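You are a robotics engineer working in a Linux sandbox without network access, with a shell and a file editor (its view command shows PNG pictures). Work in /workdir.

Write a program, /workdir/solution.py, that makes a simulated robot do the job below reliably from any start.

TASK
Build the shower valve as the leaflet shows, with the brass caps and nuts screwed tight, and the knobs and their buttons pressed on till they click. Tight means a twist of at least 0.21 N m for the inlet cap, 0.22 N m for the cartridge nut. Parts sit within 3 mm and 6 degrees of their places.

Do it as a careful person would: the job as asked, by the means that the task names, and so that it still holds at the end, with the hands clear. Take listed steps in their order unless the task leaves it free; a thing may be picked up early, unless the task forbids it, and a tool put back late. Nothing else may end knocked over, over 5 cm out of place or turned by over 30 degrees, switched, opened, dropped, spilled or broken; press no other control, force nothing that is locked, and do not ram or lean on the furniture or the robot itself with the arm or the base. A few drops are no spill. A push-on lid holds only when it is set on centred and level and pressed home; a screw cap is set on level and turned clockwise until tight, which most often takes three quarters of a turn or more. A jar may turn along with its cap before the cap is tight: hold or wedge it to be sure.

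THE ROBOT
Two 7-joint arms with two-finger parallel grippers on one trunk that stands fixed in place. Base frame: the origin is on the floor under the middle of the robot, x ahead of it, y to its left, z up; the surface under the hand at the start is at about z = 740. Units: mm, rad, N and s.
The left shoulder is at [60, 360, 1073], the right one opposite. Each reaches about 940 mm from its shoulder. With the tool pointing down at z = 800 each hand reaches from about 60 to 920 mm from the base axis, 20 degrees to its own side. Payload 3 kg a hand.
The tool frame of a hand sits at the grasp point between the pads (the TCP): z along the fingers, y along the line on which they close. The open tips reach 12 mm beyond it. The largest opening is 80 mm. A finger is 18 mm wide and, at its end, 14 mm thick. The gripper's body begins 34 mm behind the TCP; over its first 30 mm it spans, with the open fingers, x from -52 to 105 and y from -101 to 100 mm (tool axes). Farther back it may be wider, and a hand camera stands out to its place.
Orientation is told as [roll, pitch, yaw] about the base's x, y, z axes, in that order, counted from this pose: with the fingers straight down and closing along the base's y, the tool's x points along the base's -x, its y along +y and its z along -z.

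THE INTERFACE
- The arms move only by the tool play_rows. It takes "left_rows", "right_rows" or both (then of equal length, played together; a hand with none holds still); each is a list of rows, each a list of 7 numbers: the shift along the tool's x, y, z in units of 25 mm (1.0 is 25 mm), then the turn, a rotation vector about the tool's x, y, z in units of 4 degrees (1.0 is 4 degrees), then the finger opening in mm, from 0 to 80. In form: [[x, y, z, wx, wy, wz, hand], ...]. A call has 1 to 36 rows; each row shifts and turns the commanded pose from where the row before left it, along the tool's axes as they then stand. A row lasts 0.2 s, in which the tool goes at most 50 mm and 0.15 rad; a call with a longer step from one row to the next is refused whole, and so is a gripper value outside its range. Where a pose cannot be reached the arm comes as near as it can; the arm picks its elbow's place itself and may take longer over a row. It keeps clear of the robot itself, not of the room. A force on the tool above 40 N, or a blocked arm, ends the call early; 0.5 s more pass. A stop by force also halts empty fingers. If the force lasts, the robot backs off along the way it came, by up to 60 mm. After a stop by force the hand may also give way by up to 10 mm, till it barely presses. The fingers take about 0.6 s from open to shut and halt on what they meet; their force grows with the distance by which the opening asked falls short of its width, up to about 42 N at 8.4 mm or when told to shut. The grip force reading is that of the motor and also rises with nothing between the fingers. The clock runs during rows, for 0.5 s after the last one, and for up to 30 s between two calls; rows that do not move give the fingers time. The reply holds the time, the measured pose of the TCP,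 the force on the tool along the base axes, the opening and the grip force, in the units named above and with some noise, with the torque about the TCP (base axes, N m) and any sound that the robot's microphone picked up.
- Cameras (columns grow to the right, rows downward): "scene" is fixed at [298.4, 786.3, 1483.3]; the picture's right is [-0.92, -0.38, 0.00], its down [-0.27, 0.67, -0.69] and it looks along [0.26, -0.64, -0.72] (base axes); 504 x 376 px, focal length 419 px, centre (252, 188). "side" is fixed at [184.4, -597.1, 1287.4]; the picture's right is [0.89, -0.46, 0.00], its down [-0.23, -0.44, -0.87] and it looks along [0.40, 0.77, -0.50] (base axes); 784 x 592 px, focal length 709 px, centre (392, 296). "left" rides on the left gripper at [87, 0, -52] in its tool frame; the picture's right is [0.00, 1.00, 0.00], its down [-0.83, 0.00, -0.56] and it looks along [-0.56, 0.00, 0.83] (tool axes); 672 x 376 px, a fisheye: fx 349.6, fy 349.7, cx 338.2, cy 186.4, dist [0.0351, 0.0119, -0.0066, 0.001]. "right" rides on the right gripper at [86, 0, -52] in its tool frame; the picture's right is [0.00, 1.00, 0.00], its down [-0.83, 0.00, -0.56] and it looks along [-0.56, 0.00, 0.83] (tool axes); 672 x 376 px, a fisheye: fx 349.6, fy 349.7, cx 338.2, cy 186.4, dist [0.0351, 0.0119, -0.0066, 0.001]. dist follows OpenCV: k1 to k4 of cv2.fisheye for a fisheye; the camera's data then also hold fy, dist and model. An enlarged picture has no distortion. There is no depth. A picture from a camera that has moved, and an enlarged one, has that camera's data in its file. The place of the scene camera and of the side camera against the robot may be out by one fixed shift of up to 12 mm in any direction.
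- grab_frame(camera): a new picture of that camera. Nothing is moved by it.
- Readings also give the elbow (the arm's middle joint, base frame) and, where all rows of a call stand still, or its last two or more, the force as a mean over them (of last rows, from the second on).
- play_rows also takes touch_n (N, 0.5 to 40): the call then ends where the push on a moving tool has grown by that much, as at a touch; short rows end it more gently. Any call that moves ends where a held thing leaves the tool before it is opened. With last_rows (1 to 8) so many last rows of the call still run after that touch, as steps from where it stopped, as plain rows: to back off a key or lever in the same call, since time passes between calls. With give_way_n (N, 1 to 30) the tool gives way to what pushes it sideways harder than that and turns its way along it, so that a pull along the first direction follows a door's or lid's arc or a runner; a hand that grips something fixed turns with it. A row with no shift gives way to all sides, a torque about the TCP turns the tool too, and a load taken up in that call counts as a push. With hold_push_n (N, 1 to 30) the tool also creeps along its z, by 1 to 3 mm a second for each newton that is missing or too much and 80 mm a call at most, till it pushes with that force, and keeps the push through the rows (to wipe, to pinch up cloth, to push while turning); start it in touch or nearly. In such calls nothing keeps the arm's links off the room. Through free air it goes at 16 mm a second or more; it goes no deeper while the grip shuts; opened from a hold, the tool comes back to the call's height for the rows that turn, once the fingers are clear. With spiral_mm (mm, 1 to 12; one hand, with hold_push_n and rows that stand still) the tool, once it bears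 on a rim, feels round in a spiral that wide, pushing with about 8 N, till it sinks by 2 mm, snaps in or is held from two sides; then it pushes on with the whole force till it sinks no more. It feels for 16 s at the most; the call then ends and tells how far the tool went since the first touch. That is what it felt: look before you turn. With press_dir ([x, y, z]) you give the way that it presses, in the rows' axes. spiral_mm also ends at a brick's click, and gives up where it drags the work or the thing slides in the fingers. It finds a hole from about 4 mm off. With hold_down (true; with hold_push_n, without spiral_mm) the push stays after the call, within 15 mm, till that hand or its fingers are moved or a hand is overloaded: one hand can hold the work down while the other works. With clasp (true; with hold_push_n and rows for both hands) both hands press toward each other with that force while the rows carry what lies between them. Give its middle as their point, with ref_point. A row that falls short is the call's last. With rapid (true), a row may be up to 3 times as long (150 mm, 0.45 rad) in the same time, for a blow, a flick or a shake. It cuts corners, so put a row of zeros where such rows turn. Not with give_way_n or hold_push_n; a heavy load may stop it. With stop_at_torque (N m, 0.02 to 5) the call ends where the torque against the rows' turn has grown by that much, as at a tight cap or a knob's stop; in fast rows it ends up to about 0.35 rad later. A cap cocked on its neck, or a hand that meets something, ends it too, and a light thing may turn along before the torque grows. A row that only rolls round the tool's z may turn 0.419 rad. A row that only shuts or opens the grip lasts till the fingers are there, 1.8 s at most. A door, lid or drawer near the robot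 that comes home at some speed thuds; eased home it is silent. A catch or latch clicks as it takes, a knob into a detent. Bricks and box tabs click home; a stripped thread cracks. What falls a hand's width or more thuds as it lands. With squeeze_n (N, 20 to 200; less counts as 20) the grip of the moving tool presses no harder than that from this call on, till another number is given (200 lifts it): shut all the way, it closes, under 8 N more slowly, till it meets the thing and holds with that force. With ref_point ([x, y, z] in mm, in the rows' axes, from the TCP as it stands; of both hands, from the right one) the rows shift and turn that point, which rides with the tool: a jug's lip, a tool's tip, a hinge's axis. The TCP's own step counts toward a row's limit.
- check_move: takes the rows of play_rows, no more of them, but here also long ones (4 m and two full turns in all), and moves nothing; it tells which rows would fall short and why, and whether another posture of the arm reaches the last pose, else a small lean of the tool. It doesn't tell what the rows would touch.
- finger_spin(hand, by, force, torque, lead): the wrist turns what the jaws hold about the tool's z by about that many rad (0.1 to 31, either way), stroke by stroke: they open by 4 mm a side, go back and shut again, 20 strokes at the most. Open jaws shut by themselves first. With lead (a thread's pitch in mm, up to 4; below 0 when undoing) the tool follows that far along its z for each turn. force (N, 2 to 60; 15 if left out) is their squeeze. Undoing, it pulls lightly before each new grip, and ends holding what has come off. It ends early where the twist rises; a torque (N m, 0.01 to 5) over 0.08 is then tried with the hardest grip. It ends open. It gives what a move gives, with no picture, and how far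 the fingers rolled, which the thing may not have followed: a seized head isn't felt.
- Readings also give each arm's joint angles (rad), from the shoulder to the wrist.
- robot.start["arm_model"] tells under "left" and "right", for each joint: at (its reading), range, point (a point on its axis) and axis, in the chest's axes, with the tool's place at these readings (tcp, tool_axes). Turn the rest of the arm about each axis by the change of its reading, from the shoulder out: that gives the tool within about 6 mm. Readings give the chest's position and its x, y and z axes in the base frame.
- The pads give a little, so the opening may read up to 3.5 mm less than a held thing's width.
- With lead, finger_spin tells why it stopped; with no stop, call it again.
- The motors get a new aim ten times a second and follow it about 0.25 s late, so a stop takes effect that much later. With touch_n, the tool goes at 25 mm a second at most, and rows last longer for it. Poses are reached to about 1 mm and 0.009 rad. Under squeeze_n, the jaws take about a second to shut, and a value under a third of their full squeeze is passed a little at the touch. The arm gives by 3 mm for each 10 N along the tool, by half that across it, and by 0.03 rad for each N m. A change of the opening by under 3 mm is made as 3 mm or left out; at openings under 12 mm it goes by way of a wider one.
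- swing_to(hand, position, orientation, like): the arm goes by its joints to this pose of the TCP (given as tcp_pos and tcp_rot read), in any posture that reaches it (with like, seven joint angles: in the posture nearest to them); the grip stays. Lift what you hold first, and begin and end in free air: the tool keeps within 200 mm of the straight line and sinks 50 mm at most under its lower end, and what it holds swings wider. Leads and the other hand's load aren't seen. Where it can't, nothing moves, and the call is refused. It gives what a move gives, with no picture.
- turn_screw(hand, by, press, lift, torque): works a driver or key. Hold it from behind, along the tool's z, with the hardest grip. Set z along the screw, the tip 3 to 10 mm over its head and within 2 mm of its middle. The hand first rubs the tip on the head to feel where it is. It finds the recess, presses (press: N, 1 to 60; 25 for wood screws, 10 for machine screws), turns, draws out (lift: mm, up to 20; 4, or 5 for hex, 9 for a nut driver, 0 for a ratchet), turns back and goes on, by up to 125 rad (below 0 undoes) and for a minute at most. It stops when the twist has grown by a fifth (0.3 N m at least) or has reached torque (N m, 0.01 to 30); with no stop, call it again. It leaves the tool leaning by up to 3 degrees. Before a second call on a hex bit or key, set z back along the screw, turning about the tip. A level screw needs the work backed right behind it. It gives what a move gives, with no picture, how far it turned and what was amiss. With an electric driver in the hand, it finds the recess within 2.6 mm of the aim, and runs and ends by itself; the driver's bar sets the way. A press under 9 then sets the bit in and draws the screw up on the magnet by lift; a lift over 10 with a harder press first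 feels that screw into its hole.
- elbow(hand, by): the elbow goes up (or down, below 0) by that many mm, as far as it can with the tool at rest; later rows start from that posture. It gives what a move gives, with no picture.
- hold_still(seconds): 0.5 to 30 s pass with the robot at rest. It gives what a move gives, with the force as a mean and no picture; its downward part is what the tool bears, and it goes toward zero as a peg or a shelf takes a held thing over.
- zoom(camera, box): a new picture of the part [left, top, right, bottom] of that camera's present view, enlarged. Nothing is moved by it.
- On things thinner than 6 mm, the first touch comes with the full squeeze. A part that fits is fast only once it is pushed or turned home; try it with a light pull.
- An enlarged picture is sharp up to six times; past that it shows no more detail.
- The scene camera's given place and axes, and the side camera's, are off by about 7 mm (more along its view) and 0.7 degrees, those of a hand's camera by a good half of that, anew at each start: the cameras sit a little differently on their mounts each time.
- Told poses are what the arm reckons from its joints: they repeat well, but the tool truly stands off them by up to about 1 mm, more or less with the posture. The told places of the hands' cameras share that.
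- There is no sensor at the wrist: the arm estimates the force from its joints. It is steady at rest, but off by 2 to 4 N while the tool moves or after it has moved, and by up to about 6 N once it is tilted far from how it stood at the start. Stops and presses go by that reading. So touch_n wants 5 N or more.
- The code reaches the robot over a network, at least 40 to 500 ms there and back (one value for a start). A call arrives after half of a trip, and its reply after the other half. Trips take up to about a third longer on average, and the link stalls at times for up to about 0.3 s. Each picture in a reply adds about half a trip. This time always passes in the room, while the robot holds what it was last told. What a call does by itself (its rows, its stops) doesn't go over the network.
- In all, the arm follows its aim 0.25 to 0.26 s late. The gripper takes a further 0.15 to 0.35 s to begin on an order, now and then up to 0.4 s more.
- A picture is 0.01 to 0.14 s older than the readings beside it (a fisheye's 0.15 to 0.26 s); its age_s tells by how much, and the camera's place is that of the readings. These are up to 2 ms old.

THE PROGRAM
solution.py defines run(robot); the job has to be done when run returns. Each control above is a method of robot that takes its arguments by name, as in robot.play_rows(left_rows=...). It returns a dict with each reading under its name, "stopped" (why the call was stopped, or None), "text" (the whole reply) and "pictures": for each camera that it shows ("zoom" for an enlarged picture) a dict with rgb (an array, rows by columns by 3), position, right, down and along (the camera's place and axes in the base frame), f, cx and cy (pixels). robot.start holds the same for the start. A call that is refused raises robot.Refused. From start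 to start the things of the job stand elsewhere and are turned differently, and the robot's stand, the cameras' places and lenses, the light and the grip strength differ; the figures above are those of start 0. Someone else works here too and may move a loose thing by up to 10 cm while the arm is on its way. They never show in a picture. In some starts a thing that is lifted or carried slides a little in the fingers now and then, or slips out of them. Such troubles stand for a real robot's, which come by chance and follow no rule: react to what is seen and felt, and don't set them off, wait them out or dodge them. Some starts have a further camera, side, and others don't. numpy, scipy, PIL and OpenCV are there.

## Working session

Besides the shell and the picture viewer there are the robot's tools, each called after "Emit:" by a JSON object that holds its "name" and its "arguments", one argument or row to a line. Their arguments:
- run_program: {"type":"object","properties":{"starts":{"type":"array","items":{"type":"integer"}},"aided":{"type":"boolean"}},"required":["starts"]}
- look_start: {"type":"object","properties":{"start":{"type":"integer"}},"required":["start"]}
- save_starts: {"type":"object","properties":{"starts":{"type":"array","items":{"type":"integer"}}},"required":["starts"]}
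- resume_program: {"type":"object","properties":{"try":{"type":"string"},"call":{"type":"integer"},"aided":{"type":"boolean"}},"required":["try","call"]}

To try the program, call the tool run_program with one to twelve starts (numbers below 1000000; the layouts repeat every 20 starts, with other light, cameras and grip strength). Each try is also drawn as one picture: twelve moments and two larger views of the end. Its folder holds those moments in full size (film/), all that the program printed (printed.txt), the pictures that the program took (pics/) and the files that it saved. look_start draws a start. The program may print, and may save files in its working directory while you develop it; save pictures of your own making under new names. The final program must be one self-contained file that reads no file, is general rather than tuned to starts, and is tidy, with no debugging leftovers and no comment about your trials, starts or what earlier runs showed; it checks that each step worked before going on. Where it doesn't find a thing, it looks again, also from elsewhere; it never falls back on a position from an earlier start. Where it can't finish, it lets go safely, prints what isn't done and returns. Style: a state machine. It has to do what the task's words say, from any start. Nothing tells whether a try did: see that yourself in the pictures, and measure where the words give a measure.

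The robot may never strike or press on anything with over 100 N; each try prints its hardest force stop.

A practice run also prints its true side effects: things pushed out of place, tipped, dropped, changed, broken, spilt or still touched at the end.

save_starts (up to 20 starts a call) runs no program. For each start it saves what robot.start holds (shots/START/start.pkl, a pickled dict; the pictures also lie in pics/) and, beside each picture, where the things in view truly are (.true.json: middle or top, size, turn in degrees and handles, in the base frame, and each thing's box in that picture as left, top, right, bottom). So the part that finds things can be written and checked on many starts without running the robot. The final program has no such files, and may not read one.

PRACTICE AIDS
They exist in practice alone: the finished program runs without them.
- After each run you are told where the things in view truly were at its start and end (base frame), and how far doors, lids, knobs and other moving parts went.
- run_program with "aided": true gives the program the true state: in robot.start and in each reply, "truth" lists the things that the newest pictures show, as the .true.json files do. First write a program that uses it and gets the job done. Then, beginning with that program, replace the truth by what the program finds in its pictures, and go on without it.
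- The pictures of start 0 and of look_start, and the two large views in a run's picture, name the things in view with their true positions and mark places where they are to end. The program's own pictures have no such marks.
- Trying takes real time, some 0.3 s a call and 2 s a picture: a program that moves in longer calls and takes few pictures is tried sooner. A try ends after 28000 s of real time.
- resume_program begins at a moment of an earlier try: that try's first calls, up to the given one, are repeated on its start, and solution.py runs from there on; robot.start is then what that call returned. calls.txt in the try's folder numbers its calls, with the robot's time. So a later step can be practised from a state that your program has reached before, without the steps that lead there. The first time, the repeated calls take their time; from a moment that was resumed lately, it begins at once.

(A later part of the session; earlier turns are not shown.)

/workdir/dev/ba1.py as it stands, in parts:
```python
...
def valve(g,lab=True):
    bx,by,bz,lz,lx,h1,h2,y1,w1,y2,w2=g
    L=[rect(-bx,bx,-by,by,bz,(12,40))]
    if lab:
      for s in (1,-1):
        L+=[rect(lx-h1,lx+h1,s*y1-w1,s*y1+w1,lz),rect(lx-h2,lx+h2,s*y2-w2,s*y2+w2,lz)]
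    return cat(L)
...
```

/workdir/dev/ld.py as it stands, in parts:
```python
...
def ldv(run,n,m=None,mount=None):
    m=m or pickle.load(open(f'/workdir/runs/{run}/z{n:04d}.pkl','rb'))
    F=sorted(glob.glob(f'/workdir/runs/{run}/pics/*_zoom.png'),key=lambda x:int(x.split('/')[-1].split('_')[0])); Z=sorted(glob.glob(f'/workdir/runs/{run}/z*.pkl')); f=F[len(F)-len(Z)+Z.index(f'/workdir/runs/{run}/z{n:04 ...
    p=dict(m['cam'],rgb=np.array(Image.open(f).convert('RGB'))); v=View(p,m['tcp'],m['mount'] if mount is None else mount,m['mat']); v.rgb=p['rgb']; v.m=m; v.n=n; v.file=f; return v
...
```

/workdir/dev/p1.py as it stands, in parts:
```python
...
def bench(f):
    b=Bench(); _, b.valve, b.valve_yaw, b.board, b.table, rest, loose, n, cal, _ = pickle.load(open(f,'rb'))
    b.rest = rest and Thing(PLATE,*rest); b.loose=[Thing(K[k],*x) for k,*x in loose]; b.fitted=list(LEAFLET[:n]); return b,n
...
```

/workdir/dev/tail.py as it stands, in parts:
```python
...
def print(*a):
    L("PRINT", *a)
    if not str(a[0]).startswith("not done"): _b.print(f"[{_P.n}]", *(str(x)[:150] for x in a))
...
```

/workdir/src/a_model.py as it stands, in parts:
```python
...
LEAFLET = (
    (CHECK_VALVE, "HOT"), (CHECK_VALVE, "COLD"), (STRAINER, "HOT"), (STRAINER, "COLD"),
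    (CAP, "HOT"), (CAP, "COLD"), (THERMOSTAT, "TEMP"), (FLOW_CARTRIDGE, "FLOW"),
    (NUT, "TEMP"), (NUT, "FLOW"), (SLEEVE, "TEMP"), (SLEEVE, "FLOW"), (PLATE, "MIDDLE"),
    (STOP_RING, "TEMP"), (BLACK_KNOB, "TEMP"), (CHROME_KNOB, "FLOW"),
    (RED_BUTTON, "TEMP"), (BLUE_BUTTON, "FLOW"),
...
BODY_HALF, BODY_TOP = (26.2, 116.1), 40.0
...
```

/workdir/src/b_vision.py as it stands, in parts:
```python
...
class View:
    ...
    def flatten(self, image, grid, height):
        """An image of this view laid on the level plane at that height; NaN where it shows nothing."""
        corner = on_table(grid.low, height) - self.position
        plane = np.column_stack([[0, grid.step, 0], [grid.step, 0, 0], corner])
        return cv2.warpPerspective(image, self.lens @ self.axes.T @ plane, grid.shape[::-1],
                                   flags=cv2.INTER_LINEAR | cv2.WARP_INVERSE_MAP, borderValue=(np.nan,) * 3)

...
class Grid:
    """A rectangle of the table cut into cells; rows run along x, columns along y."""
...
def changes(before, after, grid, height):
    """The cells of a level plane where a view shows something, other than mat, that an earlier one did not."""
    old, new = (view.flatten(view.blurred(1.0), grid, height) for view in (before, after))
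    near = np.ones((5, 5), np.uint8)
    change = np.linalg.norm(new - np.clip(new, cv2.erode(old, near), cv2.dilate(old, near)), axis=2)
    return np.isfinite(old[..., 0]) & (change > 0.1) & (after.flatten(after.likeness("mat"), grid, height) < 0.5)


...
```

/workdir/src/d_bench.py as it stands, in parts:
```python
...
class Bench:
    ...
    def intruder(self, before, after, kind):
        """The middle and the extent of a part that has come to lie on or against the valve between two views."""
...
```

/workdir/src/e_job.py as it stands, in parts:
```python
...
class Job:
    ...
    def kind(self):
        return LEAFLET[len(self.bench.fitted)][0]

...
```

```bash
cd /workdir && cat src/c_arm.py; cat dev/tail.py; cat dev/x5.py; cat dev/exp.sh; cat dev/lg.sh dev/sum.sh
```

```text
# ---------------------------------------------------------------- the arms

TIP = 12.2                                  # the finger tips beyond the TCP
TRAVEL = TABLE + 175                        # at this TCP height a held part clears the whole valve
TOUCH = 8.0                                 # the push in N that counts as a touch
GIVE = 0.3                                  # mm for each N along the tool, and half of it across
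UPPER_ARM, FOREARM = 326.6, 392.8
DOWN = np.diag([-1.0, 1.0, -1.0])
GAZE = CAMERA_AT + 200 * np.array([-np.sin(0.227), 0, np.cos(0.227)])   # a thing here is seen almost from straight above


class Setback(Exception):
    """A step did not go as planned."""


@dataclass(frozen=True, eq=False)
class Pose:
    """A pose of the TCP. The yaw counts on past half a turn; a positive pitch lifts the camera's side."""
    position: np.ndarray
    yaw: float
    pitch: float = 0.0

    @property
    def axes(self):
        return turn_z(self.yaw) @ DOWN @ Rotation.from_rotvec([0, self.pitch, 0]).as_matrix()

    @staticmethod
    def placing(local, point, yaw, pitch=0.0):
        """The pose that brings a point given in tool axes to a point of the room."""
        return Pose(point - Pose(np.zeros(3), yaw, pitch).axes @ local, yaw, pitch)

    def at_height(self, z):
        return Pose(np.array([*self.position[:2], z]), self.yaw, self.pitch)

    def raised(self, by):
        return self.at_height(self.position[2] + by)

    def toward(self, other, share):
        return Pose(self.position + share * (other.position - self.position),
                    self.yaw + share * (other.yaw - self.yaw), self.pitch + share * (other.pitch - self.pitch))


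def nearest_turn(angle, near, period=2 * np.pi):
    return angle + period * np.round((near - angle) / period)


class Arm:
    """One arm with its hand and camera. It keeps track of the pose that was last commanded."""

    def __init__(self, robot, side):
        self.robot, self.side = robot, side
        self.sign = 1 if side == "left" else -1
        self.shoulder = np.array([60.0, 360.0 * self.sign, 1073.0])
        self.lens = robot.start["pictures"][side]
        self.mat = None                     # the mat's colour in this camera
        self.mount = np.zeros(6)            # how far the camera is shifted and turned on its mount
        self.home = Pose(np.array([370.0, 530.0 * self.sign, 1050.0]), 0.0)
        self.sounds = ""
        self.read(robot.start)
        self.opening = min(80.0, self.width)
        self.pose, self.axes = self.measured, self.measured_axes
        self.adrift = True                  # the commanded pose is known only as well as it was measured

    def read(self, reply):
        position = np.array(reply[f"{self.side}_tcp_pos"], float)
        self.measured_axes = Rotation.from_euler("xyz", reply[f"{self.side}_tcp_rot"]).as_matrix() @ DOWN
        self.joints = reply[f"{self.side}_joint angles"]
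        self.width = reply[f"{self.side}_grip_width"]
        self.force = np.array(reply[f"{self.side}_wrist_force"], float)
        self.sounds += "".join(line for line in reply.get("text", "").splitlines() if line.startswith("heard"))
        x, y, z = self.measured_axes.T
        yaw = nearest_turn(np.arctan2(-y[0], y[1]), self.bearing(position) + self.sign * self.joints[6])
        self.measured = Pose(position, yaw, np.arctan2(x[2], -z[2]))

    def bearing(self, position):
        return np.arctan2(position[1] - self.shoulder[1], position[0] - self.shoulder[0])

    def yaw_range(self, position):
        """The yaws that the wrist reaches with ease at a place."""
        middle = self.bearing(position) - 0.79 * self.sign
        return middle - 2.5, middle + 2.5

    def wrist(self, pose):
        """Where the wrist is, from the shoulder."""
        along = pose.axes[:, 2]
        out = pose.position - 207 * along - self.shoulder
        across = out - (out @ along) * along
        return out - 88 * across / np.linalg.norm(across)

    def stretch(self, pose):
        """The distance from the shoulder to the wrist; the arm is folded at 213 and straight at 719."""
        return np.linalg.norm(self.wrist(pose))

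    def posture(self, pose):
        """Joint angles near those that reach a pose with the elbow up, where it is clear of the room."""
        wrist = self.wrist(pose)
        bearing, span = np.arctan2(wrist[1], wrist[0]), np.clip(np.linalg.norm(wrist), 213, 719)
        shoulder = (np.arctan2(np.hypot(*wrist[:2]), wrist[2]) - 0.255
                    - np.arccos((UPPER_ARM ** 2 + span ** 2 - FOREARM ** 2) / (2 * UPPER_ARM * span)))
        elbow = 0.467 + np.arccos((span ** 2 - UPPER_ARM ** 2 - FOREARM ** 2) / (2 * UPPER_ARM * FOREARM))
        return [float(angle) for angle in (-self.sign * bearing, shoulder, 0, elbow, 0, np.pi - shoulder - elbow,
                                           self.sign * (pose.yaw - bearing))]

    def leeway(self, *poses):
        """How far, in mm, the arm stays from being folded or straight at these poses, and its wrist from its ends."""
        margins = []
        for pose in poses:
            outward, sideways, _ = pose.axes[:, 2] @ turn_z(self.bearing(pose.position))
            stretch, (bend, roll) = self.stretch(pose), self.posture(pose)[5:]
            margins += [stretch - 220, 706 - stretch, 300 * (bend - outward + 0.35),
                        300 * (2.65 - abs(roll + 0.79) - 1.3 * abs(sideways))]
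        return min(margins)

    def rows(self, poses):
        position, axes, rows = self.pose.position, self.axes, []
        for pose in poses:
            turn = Rotation.from_matrix(axes.T @ pose.axes).as_rotvec()
            rows.append([float(v) for v in (*(axes.T @ (pose.position - position) / 25), *np.degrees(turn) / 4,
                                            self.opening)])
            position, axes = pose.position, pose.axes
        return rows

    def path(self, goals, step, turn):
        poses, last = [], self.pose
        for goal in goals:
            count = max(np.linalg.norm(goal.position - last.position) / step,
                        np.hypot(goal.yaw - last.yaw, goal.pitch - last.pitch) / turn)
            count = max(1, int(np.ceil(count)))
            poses += [last.toward(goal, (i + 1) / count) for i in range(count)]
            last = goal
        return poses

    def reaches(self, *goals):
        """Whether the arm can pass through these poses from where it is."""
        if self.leeway(goals[-1]) < 0:
            return False
        reply = self.robot.check_move(**{f"{self.side}_rows": self.rows(self.path(goals, 100.0, 0.45))})
        return "fall short" not in reply["text"]

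    def play(self, poses, **options):
        """Goes through poses that lie a row apart; returns why it was stopped, if it was."""
        for first in range(0, len(poses), 36):
            part, start = poses[first:first + 36], self.pose
            reply = self.robot.play_rows(**{f"{self.side}_rows": self.rows(part)}, **options)
            self.read(reply)
            stop = reply["stopped"] or ("out of reach" if "out of reach" in reply["text"] else None)
            self.adrift = self.adrift or bool(stop) or "hold_push_n" in options
            if stop and "row's line" in stop:
                line = part[-1].position - start.position
                self.pose = start.toward(part[-1], (self.measured.position - start.position) @ line / (line @ line))
                self.axes = self.pose.axes
            elif stop:
                self.pose, self.axes = self.measured, self.measured_axes
            elif "hold_push_n" in options:
                self.pose = self.measured if "spiral_mm" in options else part[-1]
                self.pose = self.pose.at_height(self.measured.position[2] - GIVE * self.force[2])
                self.axes = self.pose.axes
            else:
                self.pose, self.axes = part[-1], part[-1].axes
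            if stop:
                return stop
        return None

    def move(self, *goals, step=45.0, turn=0.13, rest=0):
        stop = self.play(self.path(goals, step, turn) + [goals[-1]] * rest)
        if stop:
            raise Setback(f"the {self.side} arm was stopped: {stop}")

    def way_across(self, start, end):
        """A way that is straight, unless it has to bend round the shoulder."""
        middle = min((start.toward(end, share) for share in np.linspace(0.2, 0.8, 7)), key=self.stretch)
        out = (middle.position - self.shoulder) * [1, 1, 0]
        bend = max(0.0, min(260.0, self.stretch(start), self.stretch(end)) - self.stretch(middle))
        return [start, replace(middle, position=middle.position + 1.2 * bend * out / np.linalg.norm(out)), end]

    def way_to(self, goal):
        """Up, across and down."""
        return self.way_across(*(pose.at_height(max(TRAVEL, pose.position[2])) for pose in (self.pose, goal))) + [goal]

    def travel(self, goal, rest=0):
        self.move(*self.way_to(goal), rest=rest)
        if rest and (np.linalg.norm(self.measured.position - goal.position) > 1.5 or abs(self.joints[2]) > 0.3):
            self.settle()

    def settle(self):
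        """In free air, brings the elbow back up and makes the commanded pose exactly the one that is kept here."""
        orientation = Rotation.from_matrix(self.pose.axes @ DOWN).as_euler("xyz")
        self.read(self.robot.swing_to(hand=self.side, position=self.pose.position.tolist(),
                                      orientation=orientation.tolist(), like=self.posture(self.pose)))
        self.axes, self.adrift = self.pose.axes, False

    def rise(self):
        self.move(self.pose.at_height(max(TRAVEL, self.pose.position[2])), step=25)
        if self.adrift:
            self.settle()

    def feel_down(self, z, beyond, force=TOUCH, step=2.0):
        """Goes straight down to a height and a little beyond, or till it pushes with that force.

        Returns whether it touched. As the force is only estimated, an early touch counts once it is felt twice.
        """
        touched = np.inf
        while True:
            way = self.pose.position[2] - z + beyond
            stop = self.play(self.path([self.pose.raised(-way)], max(step, way / 35), 0.1), touch_n=force)
            if stop and "force" not in stop:
                raise Setback(f"the {self.side} arm was stopped: {stop}")
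            if not stop or force > TOUCH or not z + 1.5 < self.measured.position[2] < touched - 1:
                return bool(stop)
            touched = self.measured.position[2]

    def spiral(self, width, force):
        self.play([self.pose] * 4, hold_push_n=force, spiral_mm=width)

    def push(self, force, twist=0.0):
        """Pushes down with a force, twisting to and fro, and yields to what it last felt from the side."""
        middle = replace(self.pose, position=self.pose.position + self.force * [GIVE / 2, GIVE / 2, 0])
        turns = [replace(middle, yaw=middle.yaw + turn) for turn in (twist, -twist, 0)]
        self.play(self.path(turns, 45.0, 0.12) + [middle] * 5, hold_push_n=force)

    def roll(self, angle, step, lead=0.0, **options):
        """Turns clockwise about the upright tool axis, sinking by lead each turn; returns why it stopped."""
        goal = Pose(self.pose.position - [0, 0, lead * angle / (2 * np.pi)], self.pose.yaw - angle)
        return self.play(self.path([goal], 45.0, step), **options)

    def open(self, width):
        self.opening = min(80.0, width)
        self.play([self.pose])

    def shut(self, squeeze=200):
        """Shuts the fingers, and again if their meeting with a fixed thing stopped them."""
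        self.opening = 0.0
        for _ in range(3):
            if not self.play([self.pose], squeeze_n=squeeze):
                break

    def release(self, width):
        """Stops pushing, then opens."""
        for _ in range(2):
            if self.force[2] > 5:
                self.play([self.pose.raised(GIVE * self.force[2])])
        self.open(width)
        self.pose = self.pose.at_height(self.measured.position[2])

    def zoom(self, box):
        picture = self.robot.zoom(camera=self.side, box=[int(round(v)) for v in box])["pictures"]["zoom"]
        return View(picture, self.measured.position, self.mount, self.mat)

    def look(self, point, radius):
        """An enlarged picture of the things round a point."""
        x, y, z = CAMERA_AXES.T @ (self.measured_axes.T @ (point - self.measured.position) - CAMERA_AT)
        aside = max(np.hypot(x, y), 1e-6)
        angle = np.arctan2(aside, z)
        bent = angle * np.polyval([*self.lens["dist"][::-1], 1], angle ** 2) * self.lens["f"] / aside
        half = max(56.0, 1.1 * radius * self.lens["f"] / np.hypot(aside, z))
        half = min(half, 187.0)
        column = np.clip(self.lens["cx"] + bent * x, half, 672 - half)
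        row = np.clip(self.lens["cy"] + bent * y, half, 376 - half)
        return self.zoom((column - half, row - half, column + half, row + half))

    def look_wide(self):
        """A picture of the table below and ahead of the camera, without the fingers."""
        return self.zoom((168, 0, 508, 190))



# ======== dev logging (not part of the final program)
import time as _time, pickle as _pickle, builtins as _b, traceback as _tb
np.set_printoptions(precision=2, suppress=True, linewidth=220)
_LOG = open("log.txt", "w", buffering=1)
def L(*a): _b.print(*a, file=_LOG)
def print(*a):
    L("PRINT", *a)
    if not str(a[0]).startswith("not done"): _b.print(f"[{_P.n}]", *(str(x)[:150] for x in a))
class _P:
    n = 0; clock = 0; job = None; truth = []
class _Proxy:
    def __init__(s, r): s._r = r; s.start = r.start; s.Refused = r.Refused
    def __getattr__(s, name):
        f = getattr(s._r, name)
        def g(**k):
            _P.n += 1
            r = f(**k); _P.clock = r.get("clock", _P.clock); _P.last = r
            if name == "check_move":
                if "fall short" in r["text"]: L(f"  {_P.n} check_move short", r["text"][:150])
            elif name == "zoom":
                _P.truth = r.get("truth", []); a = _P.job.arm
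                L(f"  {_P.n} zoom {k['box']} tcp={a.measured.position} cmd-meas={a.pose.position - a.measured.position}")
            else:
                h = k.get("hand") or ("left" if "left_rows" in k else "right")
                o = {a: b for a, b in k.items() if not a.endswith("_rows") and a not in ("like", "hand")}
                extra = [l for l in r["text"].split("\n") if (not l.startswith(("left", "right", "chest", "clock")) or "out of reach" in l) and "topped" not in l and "stops so far" not in l]
                L(f"  {_P.n} t={r['clock']} {name[:5]} {h[0]} n={len(k.get(h + '_rows', []))} {o} p={r[h + '_tcp_pos']} r={r[h + '_tcp_rot']} F={r[h + '_wrist_force']} Tz={r[h + '_ft_torque'][2]} w={r[h + '_grip_width']} g={r[h + '_grasp_force']} q={[round(x, 1) for x in r[h + '_joint angles']]}", (r["stopped"] or "").replace("the force on the tool changed by as much as was asked", "TOUCH").split("; the comm")[0].replace("stopped in ", "")[:170], extra or "")
            return r
        return g
def _near(name, p):
    T = [t for t in _P.truth if t["name"] == name]
    if not T: return None
    t = min(T, key=lambda t: np.hypot(t["centre"][0] - p[0], t["centre"][1] - p[1]))
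    return np.array(t["centre"]) - p, t["tilt"], t["yaw"], t["foot_top_z"]
def _wrap(name, show):
    f = globals()[name]
    def g(*a, **k):
        r = f(*a, **k); L("   ", name, *show(r, *a)); return r
    globals()[name] = g
_wrap("calibrate", lambda r, v, *a: (len(v), r[0][:3], r[0][3:] * 1000, r[1], r[2] * 1000, r[3]))
_wrap("match", lambda r, *a: r)
_wrap("recognise", lambda r, v, e, *a: (e.kind.name, r and (r.foot, round(r.yaw, 2), round(r.tilt, 1)), "truth-found", _near(e.kind.name, (r or e).middle)))
_held = Job.held_look
def _h(s):
    r = _held(s); c = s.arm.measured.position + s.arm.measured_axes @ s.grasp.axes.T @ (s.thing.middle - s.grasp.position)
    L("    held", s.kind.name, r, "truth-exp", _near(s.kind.name, c)); return r
Job.held_look = _h
_zoom = Arm.zoom
def _z(s, box):
    v = _zoom(s, box)
    _pickle.dump(dict(tcp=s.measured.position, side=s.side, mount=s.mount, mat=s.mat, truth=_P.truth, state=_P.state, step=len(_P.job.bench.fitted), thing=_P.job.thing and (_P.job.thing.kind.name, _P.job.thing.foot, _P.job.thing.yaw, _P.job.thing.tilt), axes=s.measured_axes, cam={k: x for k, x in _P.last["pictures"]["zoom"].items() if k != "rgb"}), open(f"z{_P.n:04d}.pkl", "wb"))
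    return v
Arm.zoom = _z
def _state(name):
    f = getattr(Job, name)
    def g(s):
        _P.state = name; L(name.upper(), len(s.bench.fitted), "call", _P.n); t = _time.process_time()
        _pickle.dump((name, s.bench.valve, s.bench.valve_yaw, s.bench.board, s.bench.table, s.bench.rest and (s.bench.rest.foot, s.bench.rest.yaw), [(x.kind.name, x.foot, x.yaw, x.tilt) for x in s.bench.loose], len(s.bench.fitted), [(a.mount, a.mat) for a in s.arms], s.lost_at), open(f"s{_P.n:04d}.pkl", "wb")) if name == "choose" else None
        r = f(s)
        if name in ("calibrate", "search_near", "search_all"): L("    loose", [(x.kind.name[:9], x.foot[:2].round()) for x in s.bench.loose], "missing", [k.name for k in s.missing()], s.bench.board)
        if name == "choose" and r in (State.PICK, State.SIGHT): L("    ", s.kind.name, s.arm.side, s.thing.foot, "yaw %.2f pitch %.2f" % (s.grasp.yaw, s.grasp.pitch), "gap %.0f" % s.bench.clearance(s.grasp, jaw_gap(s.thing, s.grasp.yaw), s.thing), "cpu %.1f" % (_time.process_time() - t))
        if name == "search_valve" and r is State.RESCUE: L("    rescue at", (s.thing.foot + [0, 0, s.kind.bulk] - s.bench.port(s.port)), "yaw %.2f z %.0f opening %.0f" % (s.grasp.yaw, s.grasp.position[2], s.arm.opening), "truth-found", _near(s.kind.name, s.thing.foot + [0, 0, s.kind.bulk]))
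        return r
    setattr(Job, name, g)
for _s in State:
    if _s is not State.DONE: _state(_s.name.lower())
RESUME = None
def run(robot):
    px = _Proxy(robot)
    if RESUME:
        _lens = _pickle.load(open(RESUME.rsplit("/", 1)[0] + "/lens.pkl", "rb"))
        px.start = dict(robot.start, pictures=_lens)
    _pickle.dump({h: {k: v for k, v in px.start["pictures"][h].items() if k != "rgb"} for h in ("left", "right")}, open("lens.pkl", "wb"))
    job = _P.job = Job(px)
    if RESUME:
        K = {k.name: k for k, _ in LEAFLET}; K["other"] = CHECK_VALVE; b = job.bench
        _, b.valve, b.valve_yaw, b.board, b.table, rest, loose, n, cal, job.lost_at = _pickle.load(open(RESUME, "rb"))
        b.rest = rest and Thing(PLATE, *rest); b.loose = [Thing(K[k], *x) if k != PLATE.name else b.rest for k, *x in loose]; b.fitted = list(LEAFLET[:n])
        for a, (m, c) in zip(job.arms, cal): a.mount, a.mat = m, c
        job.survey = lambda: (job.arms[0].rise(), job.arms[1].rise(), State.CHOOSE)[2]
    job.run()
    _b.print("fitted", len(job.bench.fitted), "calls", _P.n, "clock", _P.clock)

def go(job):
    """The whole job, but the hand lets go of some parts near the valve."""
    import random
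    rnd = random.Random(int(sum(_P.job.arm.robot.start["right_tcp_pos"]) * 10) + SEED); done = set(); carry = Job.carry
    def dropping_carry(s):
        n = len(s.bench.fitted)
        if n in done or n not in STEPS: return carry(s)
        done.add(n); a = s.arm; d = rnd.choice(DIST)
        def dropping(*goals, step, turn, rest):
            poses = a.path(goals, step, turn)
            k = next(i for i, p in enumerate(poses) if np.hypot(*(p.position - s.seat)[:2]) < d)
            lo, hi = poses[max(k - 1, 0)], poses[k]
            at = min((lo.toward(hi, f) for f in np.linspace(0, 1, 11)), key=lambda p: abs(np.hypot(*(p.position - s.seat)[:2]) - d))
            a.play(poses[:k] + [at, at]); a.open(a.width + 10); a.play([a.pose.raised(40)]); a.shut()
            L("    dropped", s.kind.name, "at", (at.position - s.seat) @ turn_z(s.bench.valve_yaw), "foot %.0f" % (at.position[2] - s.tcp_height(0))); raise Setback("practice drop")
        a.move = dropping
        try: return carry(s)
        finally: del a.move
    Job.carry = dropping_carry
    Job.run(job)
SEED, DIST, STEPS = 0, (20, 28, 36, 44, 52), (1, 2, 5, 7, 8, 11, 13, 15, 16)
#!/bin/bash
# exp.sh file : src + dev logging + an experiment that defines go(job)
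cd /workdir; ./build.sh dev $2 >/dev/null; cat $1 >> solution.py; sed -i 's/^    job.run()$/    go(job)/' solution.py; python3 -m py_compile solution.py
#!/bin/bash
# lg.sh RUN from to [width]
awk -v a=$2 -v b=$3 '/^  [0-9]+ /{n=$1} n>=a&&n<=b' /workdir/runs/$1/log.txt | grep -v "^  [0-9]* zoom" | sed "s/array(//g; s/  */ /g; s/play_ //; s/{'position[^}]*}//; s/ {} / /; s/\([0-9]\.[0-9][0-9][0-9]\)[0-9]*/\1/g; s/'//g; s/ t=[0-9.]*//; s/, /,/g" | cut -c1-${4:-210}
#!/bin/bash
grep -v "zoom\|^  [0-9]* t=\|^CHOOSE\|^PICK\|^ALIGN\|^INSERT\|^CHECK\|^PRESS\|^SCREW" /workdir/runs/$1/log.txt | sed 's/array(//g; s/  */ /g; s/\([0-9]\.[0-9][0-9]\)[0-9]*/\1/g' | cut -c1-${2:-170}
```

```bash
cd /workdir && cat dev/ld.py; cat dev/p1.py | head -40; cat dev/h1.py; dev/lg.sh 044_start52 620 668 200 | tail -50
```

```text
import sys,pickle,glob,time,json
sys.path.insert(0,'/workdir')
exec(''.join(open(f).read() for f in sorted(glob.glob('/workdir/src/*.py'))))
from PIL import Image
np.set_printoptions(precision=2,suppress=True,linewidth=200)
def metas(run): return [(int(f[-8:-4]),pickle.load(open(f,'rb'))) for f in sorted(glob.glob(f'/workdir/runs/{run}/z*.pkl'))]
def ldv(run,n,m=None,mount=None):
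    m=m or pickle.load(open(f'/workdir/runs/{run}/z{n:04d}.pkl','rb'))
    F=sorted(glob.glob(f'/workdir/runs/{run}/pics/*_zoom.png'),key=lambda x:int(x.split('/')[-1].split('_')[0])); Z=sorted(glob.glob(f'/workdir/runs/{run}/z*.pkl')); f=F[len(F)-len(Z)+Z.index(f'/workdir/runs/{run}/z{n:04d}.pkl')]
    p=dict(m['cam'],rgb=np.array(Image.open(f).convert('RGB'))); v=View(p,m['tcp'],m['mount'] if mount is None else mount,m['mat']); v.rgb=p['rgb']; v.m=m; v.n=n; v.file=f; return v
def draw(v,P,col=(255,0,255),im=None):
    im=v.rgb.copy() if im is None else im
    for u in v.project(P):
        if np.all(np.abs(u)<1e4): cv2.circle(im,(int(round(u[0]*16)),int(round(u[1]*16))),20,col,-1,cv2.LINE_AA,4)
    return im
from ld import *
K={k.name:k for k,_ in LEAFLET}
def bench(f):
    b=Bench(); _, b.valve, b.valve_yaw, b.board, b.table, rest, loose, n, cal, _ = pickle.load(open(f,'rb'))
    b.rest = rest and Thing(PLATE,*rest); b.loose=[Thing(K[k],*x) for k,*x in loose]; b.fitted=list(LEAFLET[:n]); return b,n
if __name__=='__main__':
  R=[]
  for run in sys.argv[1:]:
    seen=set()
    for f in sorted(glob.glob(f'/workdir/runs/{run}/s0*.pkl')):
        b,n=bench(f)
        if n in seen or n>=18 or n==12: continue
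        seen.add(n); k,port=LEAFLET[n]; seat=b.port(port); T=[t for t in b.loose if t.kind is k]
        if not T: continue
        t=min(T,key=lambda t:np.linalg.norm(t.foot-seat)); b.loose.remove(t); t0=time.time()
        via=b.bypasses(t.foot,seat,k.radius+15)[0]; dt=time.time()-t0; W=[t.foot,*np.reshape(via,(-1,3)),seat]; L=V=O=0
        for p,q in zip(W,W[1:]):
            P=np.linspace(p,q,200); l=np.linalg.norm(q-p); on=(np.abs((P-b.valve)@turn_z(b.valve_yaw))[:,:2]<np.array([45,137])+k.radius).all(1)
            L+=l; V+=l*on.mean(); O+=l*((b.gaps(P)<k.radius+5)&~on).mean()
        R.append((V-45-k.radius,O,L,np.linalg.norm(t.foot-seat),dt))
  R=np.array(R); print(len(R),'mean excess over valve, over others, length, straight, dt',R.mean(0),'90%',np.percentile(R,90,axis=0))
from ld import *
run=sys.argv[1]; ns=[int(x) for x in sys.argv[2:]]
ims=[]
for n in ns:
    v=ldv(run,n); ims.append(cv2.resize(v.rgb,(420,420)))
Image.fromarray(np.hstack(ims)).save('/workdir/dev/o.png')
CHOOSE 8 call 622
 623 l n=20 p=[370.5,530.4,1050.2] r=[-0.002,0.002,0.002] F=[-0.3,-0.7,-1.2] Tz=-0.02 w=0.0 g=19.0 q=[0.0,-0.7,-0.5,2.7,-0.3,1.1,-0.2] 
 624 swing l n=0  p=[370.0,529.5,1050.7] r=[-0.002,0.002,0.0] F=[-0.5,-0.6,-0.8] Tz=-0.15 w=0.0 g=19.8 q=[-0.5,-0.6,-0.0,2.7,-0.0,1.0,-0.5] 
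 cartridge nut right [479.4 107.8 740. ] yaw 3.93 pitch 0.00 gap 14 cpu 0.8
SIGHT 8 call 625
 626 r n=17 p=[478.4,-77.5,1042.4] r=[-0.005,0.005,1.569] F=[0.1,0.5,0.6] Tz=-0.06 w=80.1 g=0.1 q=[0.2,-0.1,0.4,2.3,0.0,1.0,-1.0] 
 627 swing r n=0  p=[479.4,-77.6,1043.3] r=[-0.005,-0.002,1.571] F=[0.1,0.5,1.5] Tz=0.09 w=80.1 g=0.0 q=[0.5,-0.1,0.1,2.3,0.0,1.0,-1.0] 
 629 r n=23 p=[449.4,-92.8,929.1] r=[-0.002,-0.002,-2.381] F=[0.4,0.7,0.8] Tz=0.08 w=80.1 g=0.1 q=[0.5,0.0,0.1,2.5,0.0,0.7,-3.3] 
 match [-0.05 0.45 0. ] 0.844
PICK 8 call 630
 631 r n=9 p=[449.8,78.4,891.0] r=[-0.002,0.002,-2.361] F=[0.5,0.8,0.5] Tz=-0.1 w=52.1 g=0.1 q=[0.7,0.4,0.2,2.1,-0.1,0.7,-3.0] 
 recognise cartridge nut ([479.22,108.11,740. ]),np.float64(-0.01),0.0) truth-found ([ 0.78,-0.11,-0.5 ]),0,-133.0,[740.0,757.0])
 633 r n=3 p=[479.6,108.1,830.4] r=[-0.001,0.002,-2.359] F=[0.2,1.1,1.1] Tz=-0.09 w=52.1 g=0.1 q=[0.7,0.6,0.1,1.9,-0.1,0.7,-3.0] 
 634 r n=18 {touch_n: 8.0} p=[478.8,108.3,759.8] r=[-0.003,0.002,-2.359] F=[-0.3,0.6,1.5] Tz=0.06 w=52.1 g=0.0 q=[0.7,0.7,0.1,1.9,-0.1,0.5,-3.0] 
 635 r n=1 {squeeze_n: 200} p=[479.1,107.9,759.7] r=[-0.001,0.002,-2.359] F=[0.7,0.3,1.0] Tz=0.06 w=37.4 g=24.6 q=[0.7,0.7,0.1,1.9,-0.1,0.5,-3.0] 
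 held cartridge nut -0.399 truth-exp ([ 0.73,-0.09,0.5 ]),0,-133.0,[740.0,757.0])
CARRY 8 call 636
 637 r n=12 p=[479.7,-27.5,864.4] r=[-0.002,0.0,-2.379] F=[1.1,1.1,-1.3] Tz=-0.12 w=37.4 g=24.5 q=[0.5,0.3,0.2,2.3,-0.1,0.6,-3.2] 
 638 r n=1 p=[479.7,-27.3,864.3] r=[-0.002,0.001,-2.379] F=[1.0,1.0,-0.7] Tz=-0.12 w=47.6 g=0.1 q=[0.5,0.3,0.2,2.3,-0.1,0.6,-3.2] 
 639 r n=1 p=[479.0,-27.3,904.6] r=[-0.002,0.001,-2.379] F=[0.3,0.9,0.5] Tz=-0.19 w=47.6 g=0.1 q=[0.5,0.2,0.2,2.3,-0.1,0.7,-3.2] 
 640 r n=1 {squeeze_n: 200} p=[479.0,-27.2,904.5] r=[-0.002,0.001,-2.379] F=[0.3,0.9,0.5] Tz=-0.18 w=0.0 g=20.2 q=[0.5,0.2,0.2,2.3,-0.1,0.7,-3.2] 
 dropped cartridge nut at [-0.29 36.19 78.7 ] foot 105
PRINT CARRY: practice drop
RECOVER 8 call 640
CHECK 8 call 640
 641 r n=1 p=[479.0,-27.3,904.5] r=[-0.002,0.001,-2.379] F=[0.2,1.0,0.6] Tz=-0.17 w=46.5 g=0.0 q=[0.5,0.2,0.2,2.3,-0.1,0.7,-3.2] 
 642 r n=2 p=[479.1,-27.3,925.2] r=[-0.002,0.001,-2.379] F=[-0.1,0.3,-0.1] Tz=-0.14 w=46.5 g=0.1 q=[0.5,0.2,0.2,2.3,-0.0,0.7,-3.2] 
 643 r n=1 p=[479.1,-63.2,926.0] r=[-0.003,0.003,-2.377] F=[-0.1,1.9,0.2] Tz=-0.09 w=46.5 g=0.0 q=[0.4,0.1,0.2,2.3,-0.0,0.7,-3.3] 
 644 r n=1 p=[479.2,-63.1,926.0] r=[-0.002,0.002,-2.377] F=[0.5,1.5,0.0] Tz=-0.06 w=22.4 g=0.2 q=[0.4,0.1,0.2,2.3,-0.0,0.7,-3.3] 
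 645 r n=36 {touch_n: 8.0} p=[479.5,-63.4,810.8] r=[-0.002,0.002,-2.377] F=[-0.3,1.3,1.1] Tz=-0.03 w=22.4 g=0.1 q=[0.5,0.4,0.1,2.3,-0.1,0.4,-3.2] row 36 (right hand): TOUCH 
 646 r n=5 p=[479.1,-63.7,914.5] r=[-0.002,0.002,-2.377] F=[-0.7,1.5,0.8] Tz=0.0 w=22.4 g=0.1 q=[0.5,0.1,0.2,2.3,-0.0,0.7,-3.3] 
 647 swing r n=0  p=[480.0,-63.8,915.3] r=[-0.002,0.002,-2.377] F=[-0.8,1.4,0.7] Tz=-0.02 w=22.4 g=0.0 q=[0.6,0.1,0.1,2.3,-0.0,0.7,-3.3] 
PRINT CHECK: the cartridge nut is not on its seat
RECOVER 8 call 647
 648 r n=1 p=[480.0,-64.0,915.2] r=[-0.002,0.002,-2.377] F=[-0.6,1.0,0.8] Tz=-0.02 w=22.4 g=0.0 q=[0.6,0.1,0.1,2.3,-0.0,0.7,-3.3] 
CHOOSE 8 call 648
SEARCH_NEAR 8 call 648
 650 r n=36 p=[349.4,-63.4,1058.6] r=[0.002,0.004,-0.003] F=[0.4,1.2,0.3] Tz=0.19 w=22.4 g=0.1 q=[0.5,-0.4,0.3,2.5,0.1,1.0,0.7] 
 651 swing r n=0  p=[349.4,-63.7,1060.2] r=[0.002,0.004,-0.002] F=[0.5,1.2,0.6] Tz=0.27 w=22.4 g=0.0 q=[0.8,-0.4,0.0,2.5,0.0,1.0,0.8] 
 654 r n=7 p=[440.1,-3.7,1059.9] r=[0.002,0.004,-0.003] F=[-0.1,1.2,-0.2] Tz=0.03 w=22.4 g=0.2 q=[0.7,-0.1,0.0,2.2,0.0,1.0,0.8] 
 657 r n=7 p=[529.6,-63.8,1059.6] r=[0.002,0.004,-0.002] F=[-0.5,2.0,0.0] Tz=-0.03 w=22.4 g=0.1 q=[0.6,0.0,-0.1,2.1,0.0,1.1,0.6] 
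 660 r n=7 p=[439.8,-124.0,1060.0] r=[0.002,0.004,-0.003] F=[0.7,0.2,1.0] Tz=-0.09 w=22.4 g=0.2 q=[0.6,-0.3,-0.1,2.4,-0.0,1.0,0.6] 
 loose [(trim plat,[615.,99.])),(cartridge,[ 566.,-486.])),(red knob ,[ 475.,-525.])),(blue knob,[449.,385.])),(black kno,[373.,266.])),(chrome sl,[368.,147.])),(chrome sl,[ 354.,-295.])),(chrome kn,[
CHOOSE 8 call 661
SEARCH_VALVE 8 call 661
 662 r n=17 p=[479.7,-77.4,1042.4] r=[0.0,-0.003,1.568] F=[-0.2,0.7,0.2] Tz=0.03 w=79.8 g=0.1 q=[0.7,-0.1,-0.1,2.3,-0.0,1.0,-1.0] 
SEARCH_ALL 8 call 663
 664 r n=16 p=[370.0,-529.4,1050.8] r=[-0.003,0.0,0.0] F=[0.4,0.5,1.5] Tz=0.03 w=59.8 g=0.2 q=[0.0,-0.7,-0.5,2.7,-0.3,1.1,-0.2] 
 665 swing r n=0  p=[370.0,-529.9,1049.8] r=[-0.002,0.002,0.002] F=[-1.0,1.0,1.2] Tz=0.11 w=59.8 g=0.1 q=[-0.5,-0.6,-0.0,2.7,-0.0,1.0,-0.5] 
 667 l n=7 p=[289.8,539.9,1060.1] r=[-0.002,0.004,0.0] F=[1.8,0.2,0.4] Tz=0.04 w=0.0 g=19.5 q=[-0.6,-0.8,-0.1,2.8,-0.1,1.2,-0.6] 
```

```bash
cd /workdir && ls runs/044_start52/ | grep "^z06[2-6]\|^s06" | tr '\n' ' '; ls runs/044_start52/pics | wc -l; ls runs/044_start52/pics | sed -n 100,120p
```

```text
s0622.pkl s0648.pkl s0661.pkl z0628.pkl z0630.pkl z0632.pkl z0636.pkl z0652.pkl z0655.pkl z0658.pkl z0661.pkl z0663.pkl z0668.pkl 506
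1067_zoom.png
1070_zoom.json
1070_zoom.png
1073_zoom.json
1073_zoom.png
1076_zoom.json
1076_zoom.png
107_zoom.json
107_zoom.png
1080_zoom.json
1080_zoom.png
1083_zoom.json
1083_zoom.png
1086_zoom.json
1086_zoom.png
1089_zoom.json
1089_zoom.png
1094_zoom.json
1094_zoom.png
1097_zoom.json
1097_zoom.png
```

```bash
cd /workdir/dev && cat > r1.py <<'E'
from p1 import *
run,sf,n0,n1=sys.argv[1],sys.argv[2],int(sys.argv[3]),int(sys.argv[4])
b,n=bench(f'/workdir/runs/{run}/{sf}'); kind=LEAFLET[n][0]
v0,v1=ldv(run,n0),ldv(run,n1)
grid = Grid(b.valve[:2] - (100, 190), b.valve[:2] + (100, 190), 0.5)
ch=changes(v0,v1,grid,BODY_TOP)
r=b.intruder(v0,v1,kind); print(r and (r[0],np.ptp(r[1],axis=0)), [(t['centre'],t['tilt']) for t in v1.m['truth'] if t['name']==kind.name])
f=lambda v: np.nan_to_num(v.flatten(v.rgb.astype(np.float32),grid,BODY_TOP)).astype(np.uint8)
Image.fromarray(np.vstack([f(v0),f(v1),np.repeat(ch[...,None]*np.uint8(255),3,2)])).save('o.png')
E
python3 r1.py 044_start52 s0661.pkl 628 663
```

```text
(array([502.75, -48.41, 786.03]), array([41.5, 46.5])) [([498.0, -46.0, 800.0], 117), ([567.0, -486.0, 748.0], 0)]
```

View /workdir/dev/o.png

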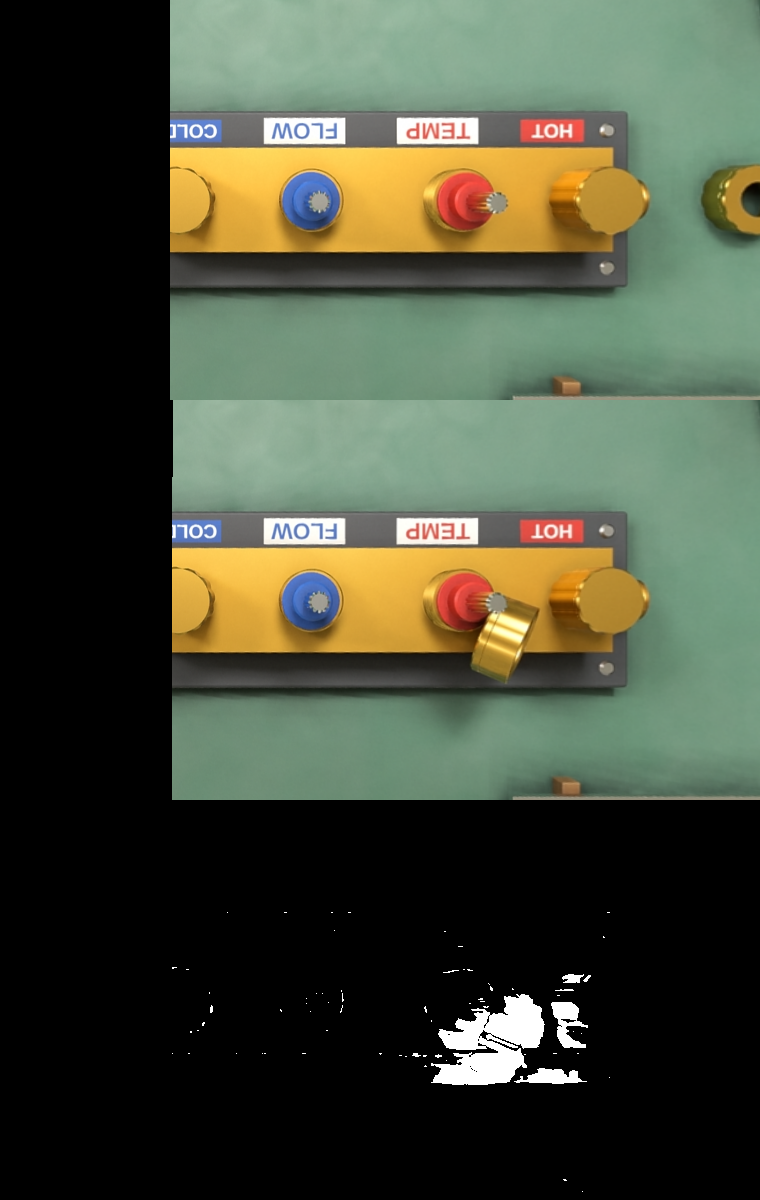

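```bash
cd /workdir && dev/sum.sh 044_start51 200 | sed -n 1,75p
```

```text
SURVEY 0 call 0
CALIBRATE 0 call 80
 calibrate 19 [ 4.39 -5.77 -4.39] [ 4.47 6.84 -2.56] [580.36 -49.82 740. ] -0.61 0.76
 calibrate 19 [ 4.61 5.11 -9.39] [-2.77 -8.88 3.63] [579.57 -49.1 740. ] 0.03 0.76
 loose [('trim plat', [714., 151.])), ('cartridge', [510., 352.])), ('cartridge', [ 729., -135.])), ('chrome kn', [ 654., -229.])), ('chrome sl', [ 490., -444.])), ('chrome sl', [524., 148.])), ('stop
 check valve left [402.6 172.6 740. ] yaw -1.31 pitch 0.00 gap 17 cpu 0.9
SIGHT 0 call 127
 match [-0.57 0.02 0. ] 0.94
 recognise check valve ([402.15, 172.62, 740. ]), np.float64(-0.0), 0.0) truth-found ([ 0.85, -0.62, -0.5 ]), 0, 122.0, [740.0, 761.0])
 held check valve 0.40 truth-exp ([ 0.81, -0.63, 0.5 ]), 0, 122.0, [740.0, 761.0])
CARRY 0 call 137
 held check valve 0.40 truth-exp ([ 0.33, -0.54, 0.2 ]), 0, 107.0, [802.0, 823.0])
PRINT fitted: check valve on HOT
 check valve right [ 414. -260. 740.] yaw 1.57 pitch 0.00 gap 42 cpu 0.4
SIGHT 1 call 150
 match [ 0.47 -0.47 0. ] 0.96
 recognise check valve ([ 414.43, -260.15, 740. ]), np.float64(-0.0), 0.0) truth-found ([-0.43, 0.15, -0.5 ]), 0, 91.0, [740.0, 761.0])
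 held check valve 0.20 truth-exp ([-0.63, 0.1 , 0.5 ]), 0, 91.0, [740.0, 761.0])
CARRY 1 call 161
 dropped check valve at [-13.37 -34.32 48. ] foot 65
PRINT CARRY: practice drop
RECOVER 1 call 165
PRINT CHECK: the check valve is not on its seat
RECOVER 1 call 171
SEARCH_NEAR 1 call 172
 loose [('trim plat', [714., 151.])), ('cartridge', [510., 352.])), ('chrome sl', [ 490., -444.])), ('chrome sl', [524., 148.])), ('inlet cap', [630., 207.])), ('red knob ', [ 397., -483.])), ('blue k
 check valve right [ 402. -178. 740.] yaw 1.05 pitch 0.00 gap 6 cpu 0.5
 recognise check valve ([ 399.44, -180.06, 740. ]), np.float64(-0.04), 1.6) truth-found ([-0.44, 0.06, 0. ]), 90, 87.0, [739.0, 757.0])
PRINT PICK: the check valve has to be taken in another way
RECOVER 1 call 188
 check valve left [ 399.44 -180.06 740. ] yaw -1.61 pitch 0.00 gap 3 cpu 0.1
 recognise check valve ([ 399. , -179.84, 740. ]), np.float64(-0.04), 1.6) truth-found ([-0. , -0.16, 0. ]), 90, 87.0, [739.0, 757.0])
PRINT PICK: the check valve has to be taken in another way
RECOVER 1 call 195
PRINT CHOOSE: no hand can get at the check valve
RECOVER 1 call 196
SEARCH_NEAR 1 call 197
 loose [('trim plat', [714., 151.])), ('cartridge', [510., 352.])), ('chrome sl', [ 490., -444.])), ('chrome sl', [524., 148.])), ('inlet cap', [630., 207.])), ('red knob ', [ 397., -483.])), ('flow c
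 check valve right [ 398. -180. 740.] yaw 1.05 pitch 0.00 gap 9 cpu 0.5
SIGHT 1 call 213
 match [ 0.49 -0.14 0. ] 0.96
 recognise check valve ([ 399.59, -179.99, 740. ]), np.float64(-0.04), 1.6) truth-found ([-0.59, -0.01, 0. ]), 90, 87.0, [739.0, 757.0])
PRINT PICK: the check valve has to be taken in another way
RECOVER 1 call 217
 check valve left [ 399.59 -179.99 740. ] yaw -1.62 pitch 0.00 gap 3 cpu 0.1
 recognise check valve ([ 399.06, -179.1 , 740. ]), np.float64(-0.04), 1.6) truth-found ([-0.06, -0.9 , 0. ]), 90, 87.0, [739.0, 757.0])
PRINT PICK: the check valve has to be taken in another way
RECOVER 1 call 224
PRINT CHOOSE: no hand can get at the check valve
RECOVER 1 call 225
SEARCH_NEAR 1 call 226
 loose [('trim plat', [714., 151.])), ('cartridge', [510., 352.])), ('chrome sl', [ 490., -444.])), ('chrome sl', [524., 148.])), ('inlet cap', [630., 207.])), ('red knob ', [ 397., -483.])), ('flow c
 check valve right [ 398. -180. 740.] yaw 1.05 pitch 0.00 gap 9 cpu 0.5
SIGHT 1 call 242
 match [ 0.52 -0.43 0. ] 0.94
 recognise check valve ([ 399.44, -180.01, 740. ]), np.float64(-0.05), 1.6) truth-found ([-0.44, 0.01, 0. ]), 90, 87.0, [739.0, 757.0])
PRINT PICK: the check valve has to be taken in another way
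RECOVER 1 call 246
 check valve left [ 399.44 -180.01 740. ] yaw -1.62 pitch 0.00 gap 3 cpu 0.1
 recognise check valve ([ 399.09, -179.15, 740. ]), np.float64(-0.04), 1.6) truth-found ([-0.09, -0.85, 0. ]), 90, 87.0, [739.0, 757.0])
PRINT PICK: the check valve has to be taken in another way
RECOVER 1 call 253
PRINT CHOOSE: no hand can get at the check valve
RECOVER 1 call 254
SEARCH_NEAR 1 call 255
 loose [('trim plat', [714., 151.])), ('cartridge', [510., 352.])), ('chrome sl', [ 490., -444.])), ('chrome sl', [524., 148.])), ('inlet cap', [630., 207.])), ('red knob ', [ 397., -483.])), ('flow c
 check valve left [ 398. -180. 740.] yaw -2.36 pitch 0.00 gap 6 cpu 0.5
SIGHT 1 call 273
 match [-0.1 0.32 0. ] 0.96
 recognise check valve ([ 398.79, -179.35, 740. ]), np.float64(-0.05), 1.6) truth-found ([ 0.21, -0.65, 0. ]), 90, 87.0, [739.0, 757.0])
PRINT PICK: the check valve has to be taken in another way
RECOVER 1 call 278
PRINT CHOOSE: no hand can get at the check valve
RECOVER 1 call 279
SEARCH_NEAR 1 call 280
```

```bash
cd /workdir && rm -rf dev/src_v5 && cp -r src dev/src_v5 && cat dev/ed.py && diff -r dev/src_v4 src | grep -c . && diff dev/src_v4/e_job.py src/e_job.py | head -120 | cut -c1-160 | grep "^[<]" ; diff dev/src_v4/b_vision.py src/b_vision.py | cut -c1-170; diff dev/src_v4/c_arm.py src/c_arm.py
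```

```text
def sub(f,a,b,n=1):
    f={'A':'a_model','B':'b_vision','C':'c_arm','D':'d_bench','J':'e_job'}.get(f,f); f=f if '/' in f else f'/workdir/src/{f}.py'
    s=open(f).read(); assert s.count(a)>=1,(f,a); assert n==0 or s.count(a)==1,('many',f,a); open(f,'w').write(s.replace(a,b))
147
<     SEARCH = auto()
<     def search(self):
<         """Looks for the part round the place where it last was, then over the whole table."""
<         lost_at, ruled_out, self.lost_at = self.lost_at, self.ruled_out, None
<         if lost_at is not None:
<             arm = min(self.arms, key=lambda a: np.linalg.norm(a.shoulder - lost_at) - 150 * (a is self.arm))
<             views = self.overlook(arm, [(np.clip(lost_at[0] + ahead, 270, 750), lost_at[1] + aside)
<                                         for ahead, aside in ((-130, 0), (-40, 60), (50, 0), (-40, -60))])
<         else:
<             views = sum(self.overlook_all().values(), [])
<             self.ruled_out, self.setbacks = [], self.setbacks + 3
<             self.bench.survey_parts(views, AREA, self.missing(), ruled_out)
<     def awkwardness(self, thing, arm, pose):
<         gap = self.bench.clearance(pose, jaw_gap(thing, pose.yaw), thing) if leeway > 6 else 0
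<             return State.SEARCH
<         arm.feel_down(pose.position[2], 8)
<         if (now is None or self.in_hand is None or abs(now - self.in_hand) > 0.9) and self.setbacks < 4:
<         arm.travel(arm.home)
255a256,263
> def changes(before, after, grid, height):
>     """The cells of a level plane where a view shows something, other than mat, that an earlier one did not."""
>     old, new = (view.flatten(view.blurred(1.0), grid, height) for view in (before, after))
>     near = np.ones((5, 5), np.uint8)
>     change = np.linalg.norm(new - np.clip(new, cv2.erode(old, near), cv2.dilate(old, near)), axis=2)
>     return np.isfinite(old[..., 0]) & (change > 0.1) & (after.flatten(after.likeness("mat"), grid, height) < 0.5)
> 
> 
```

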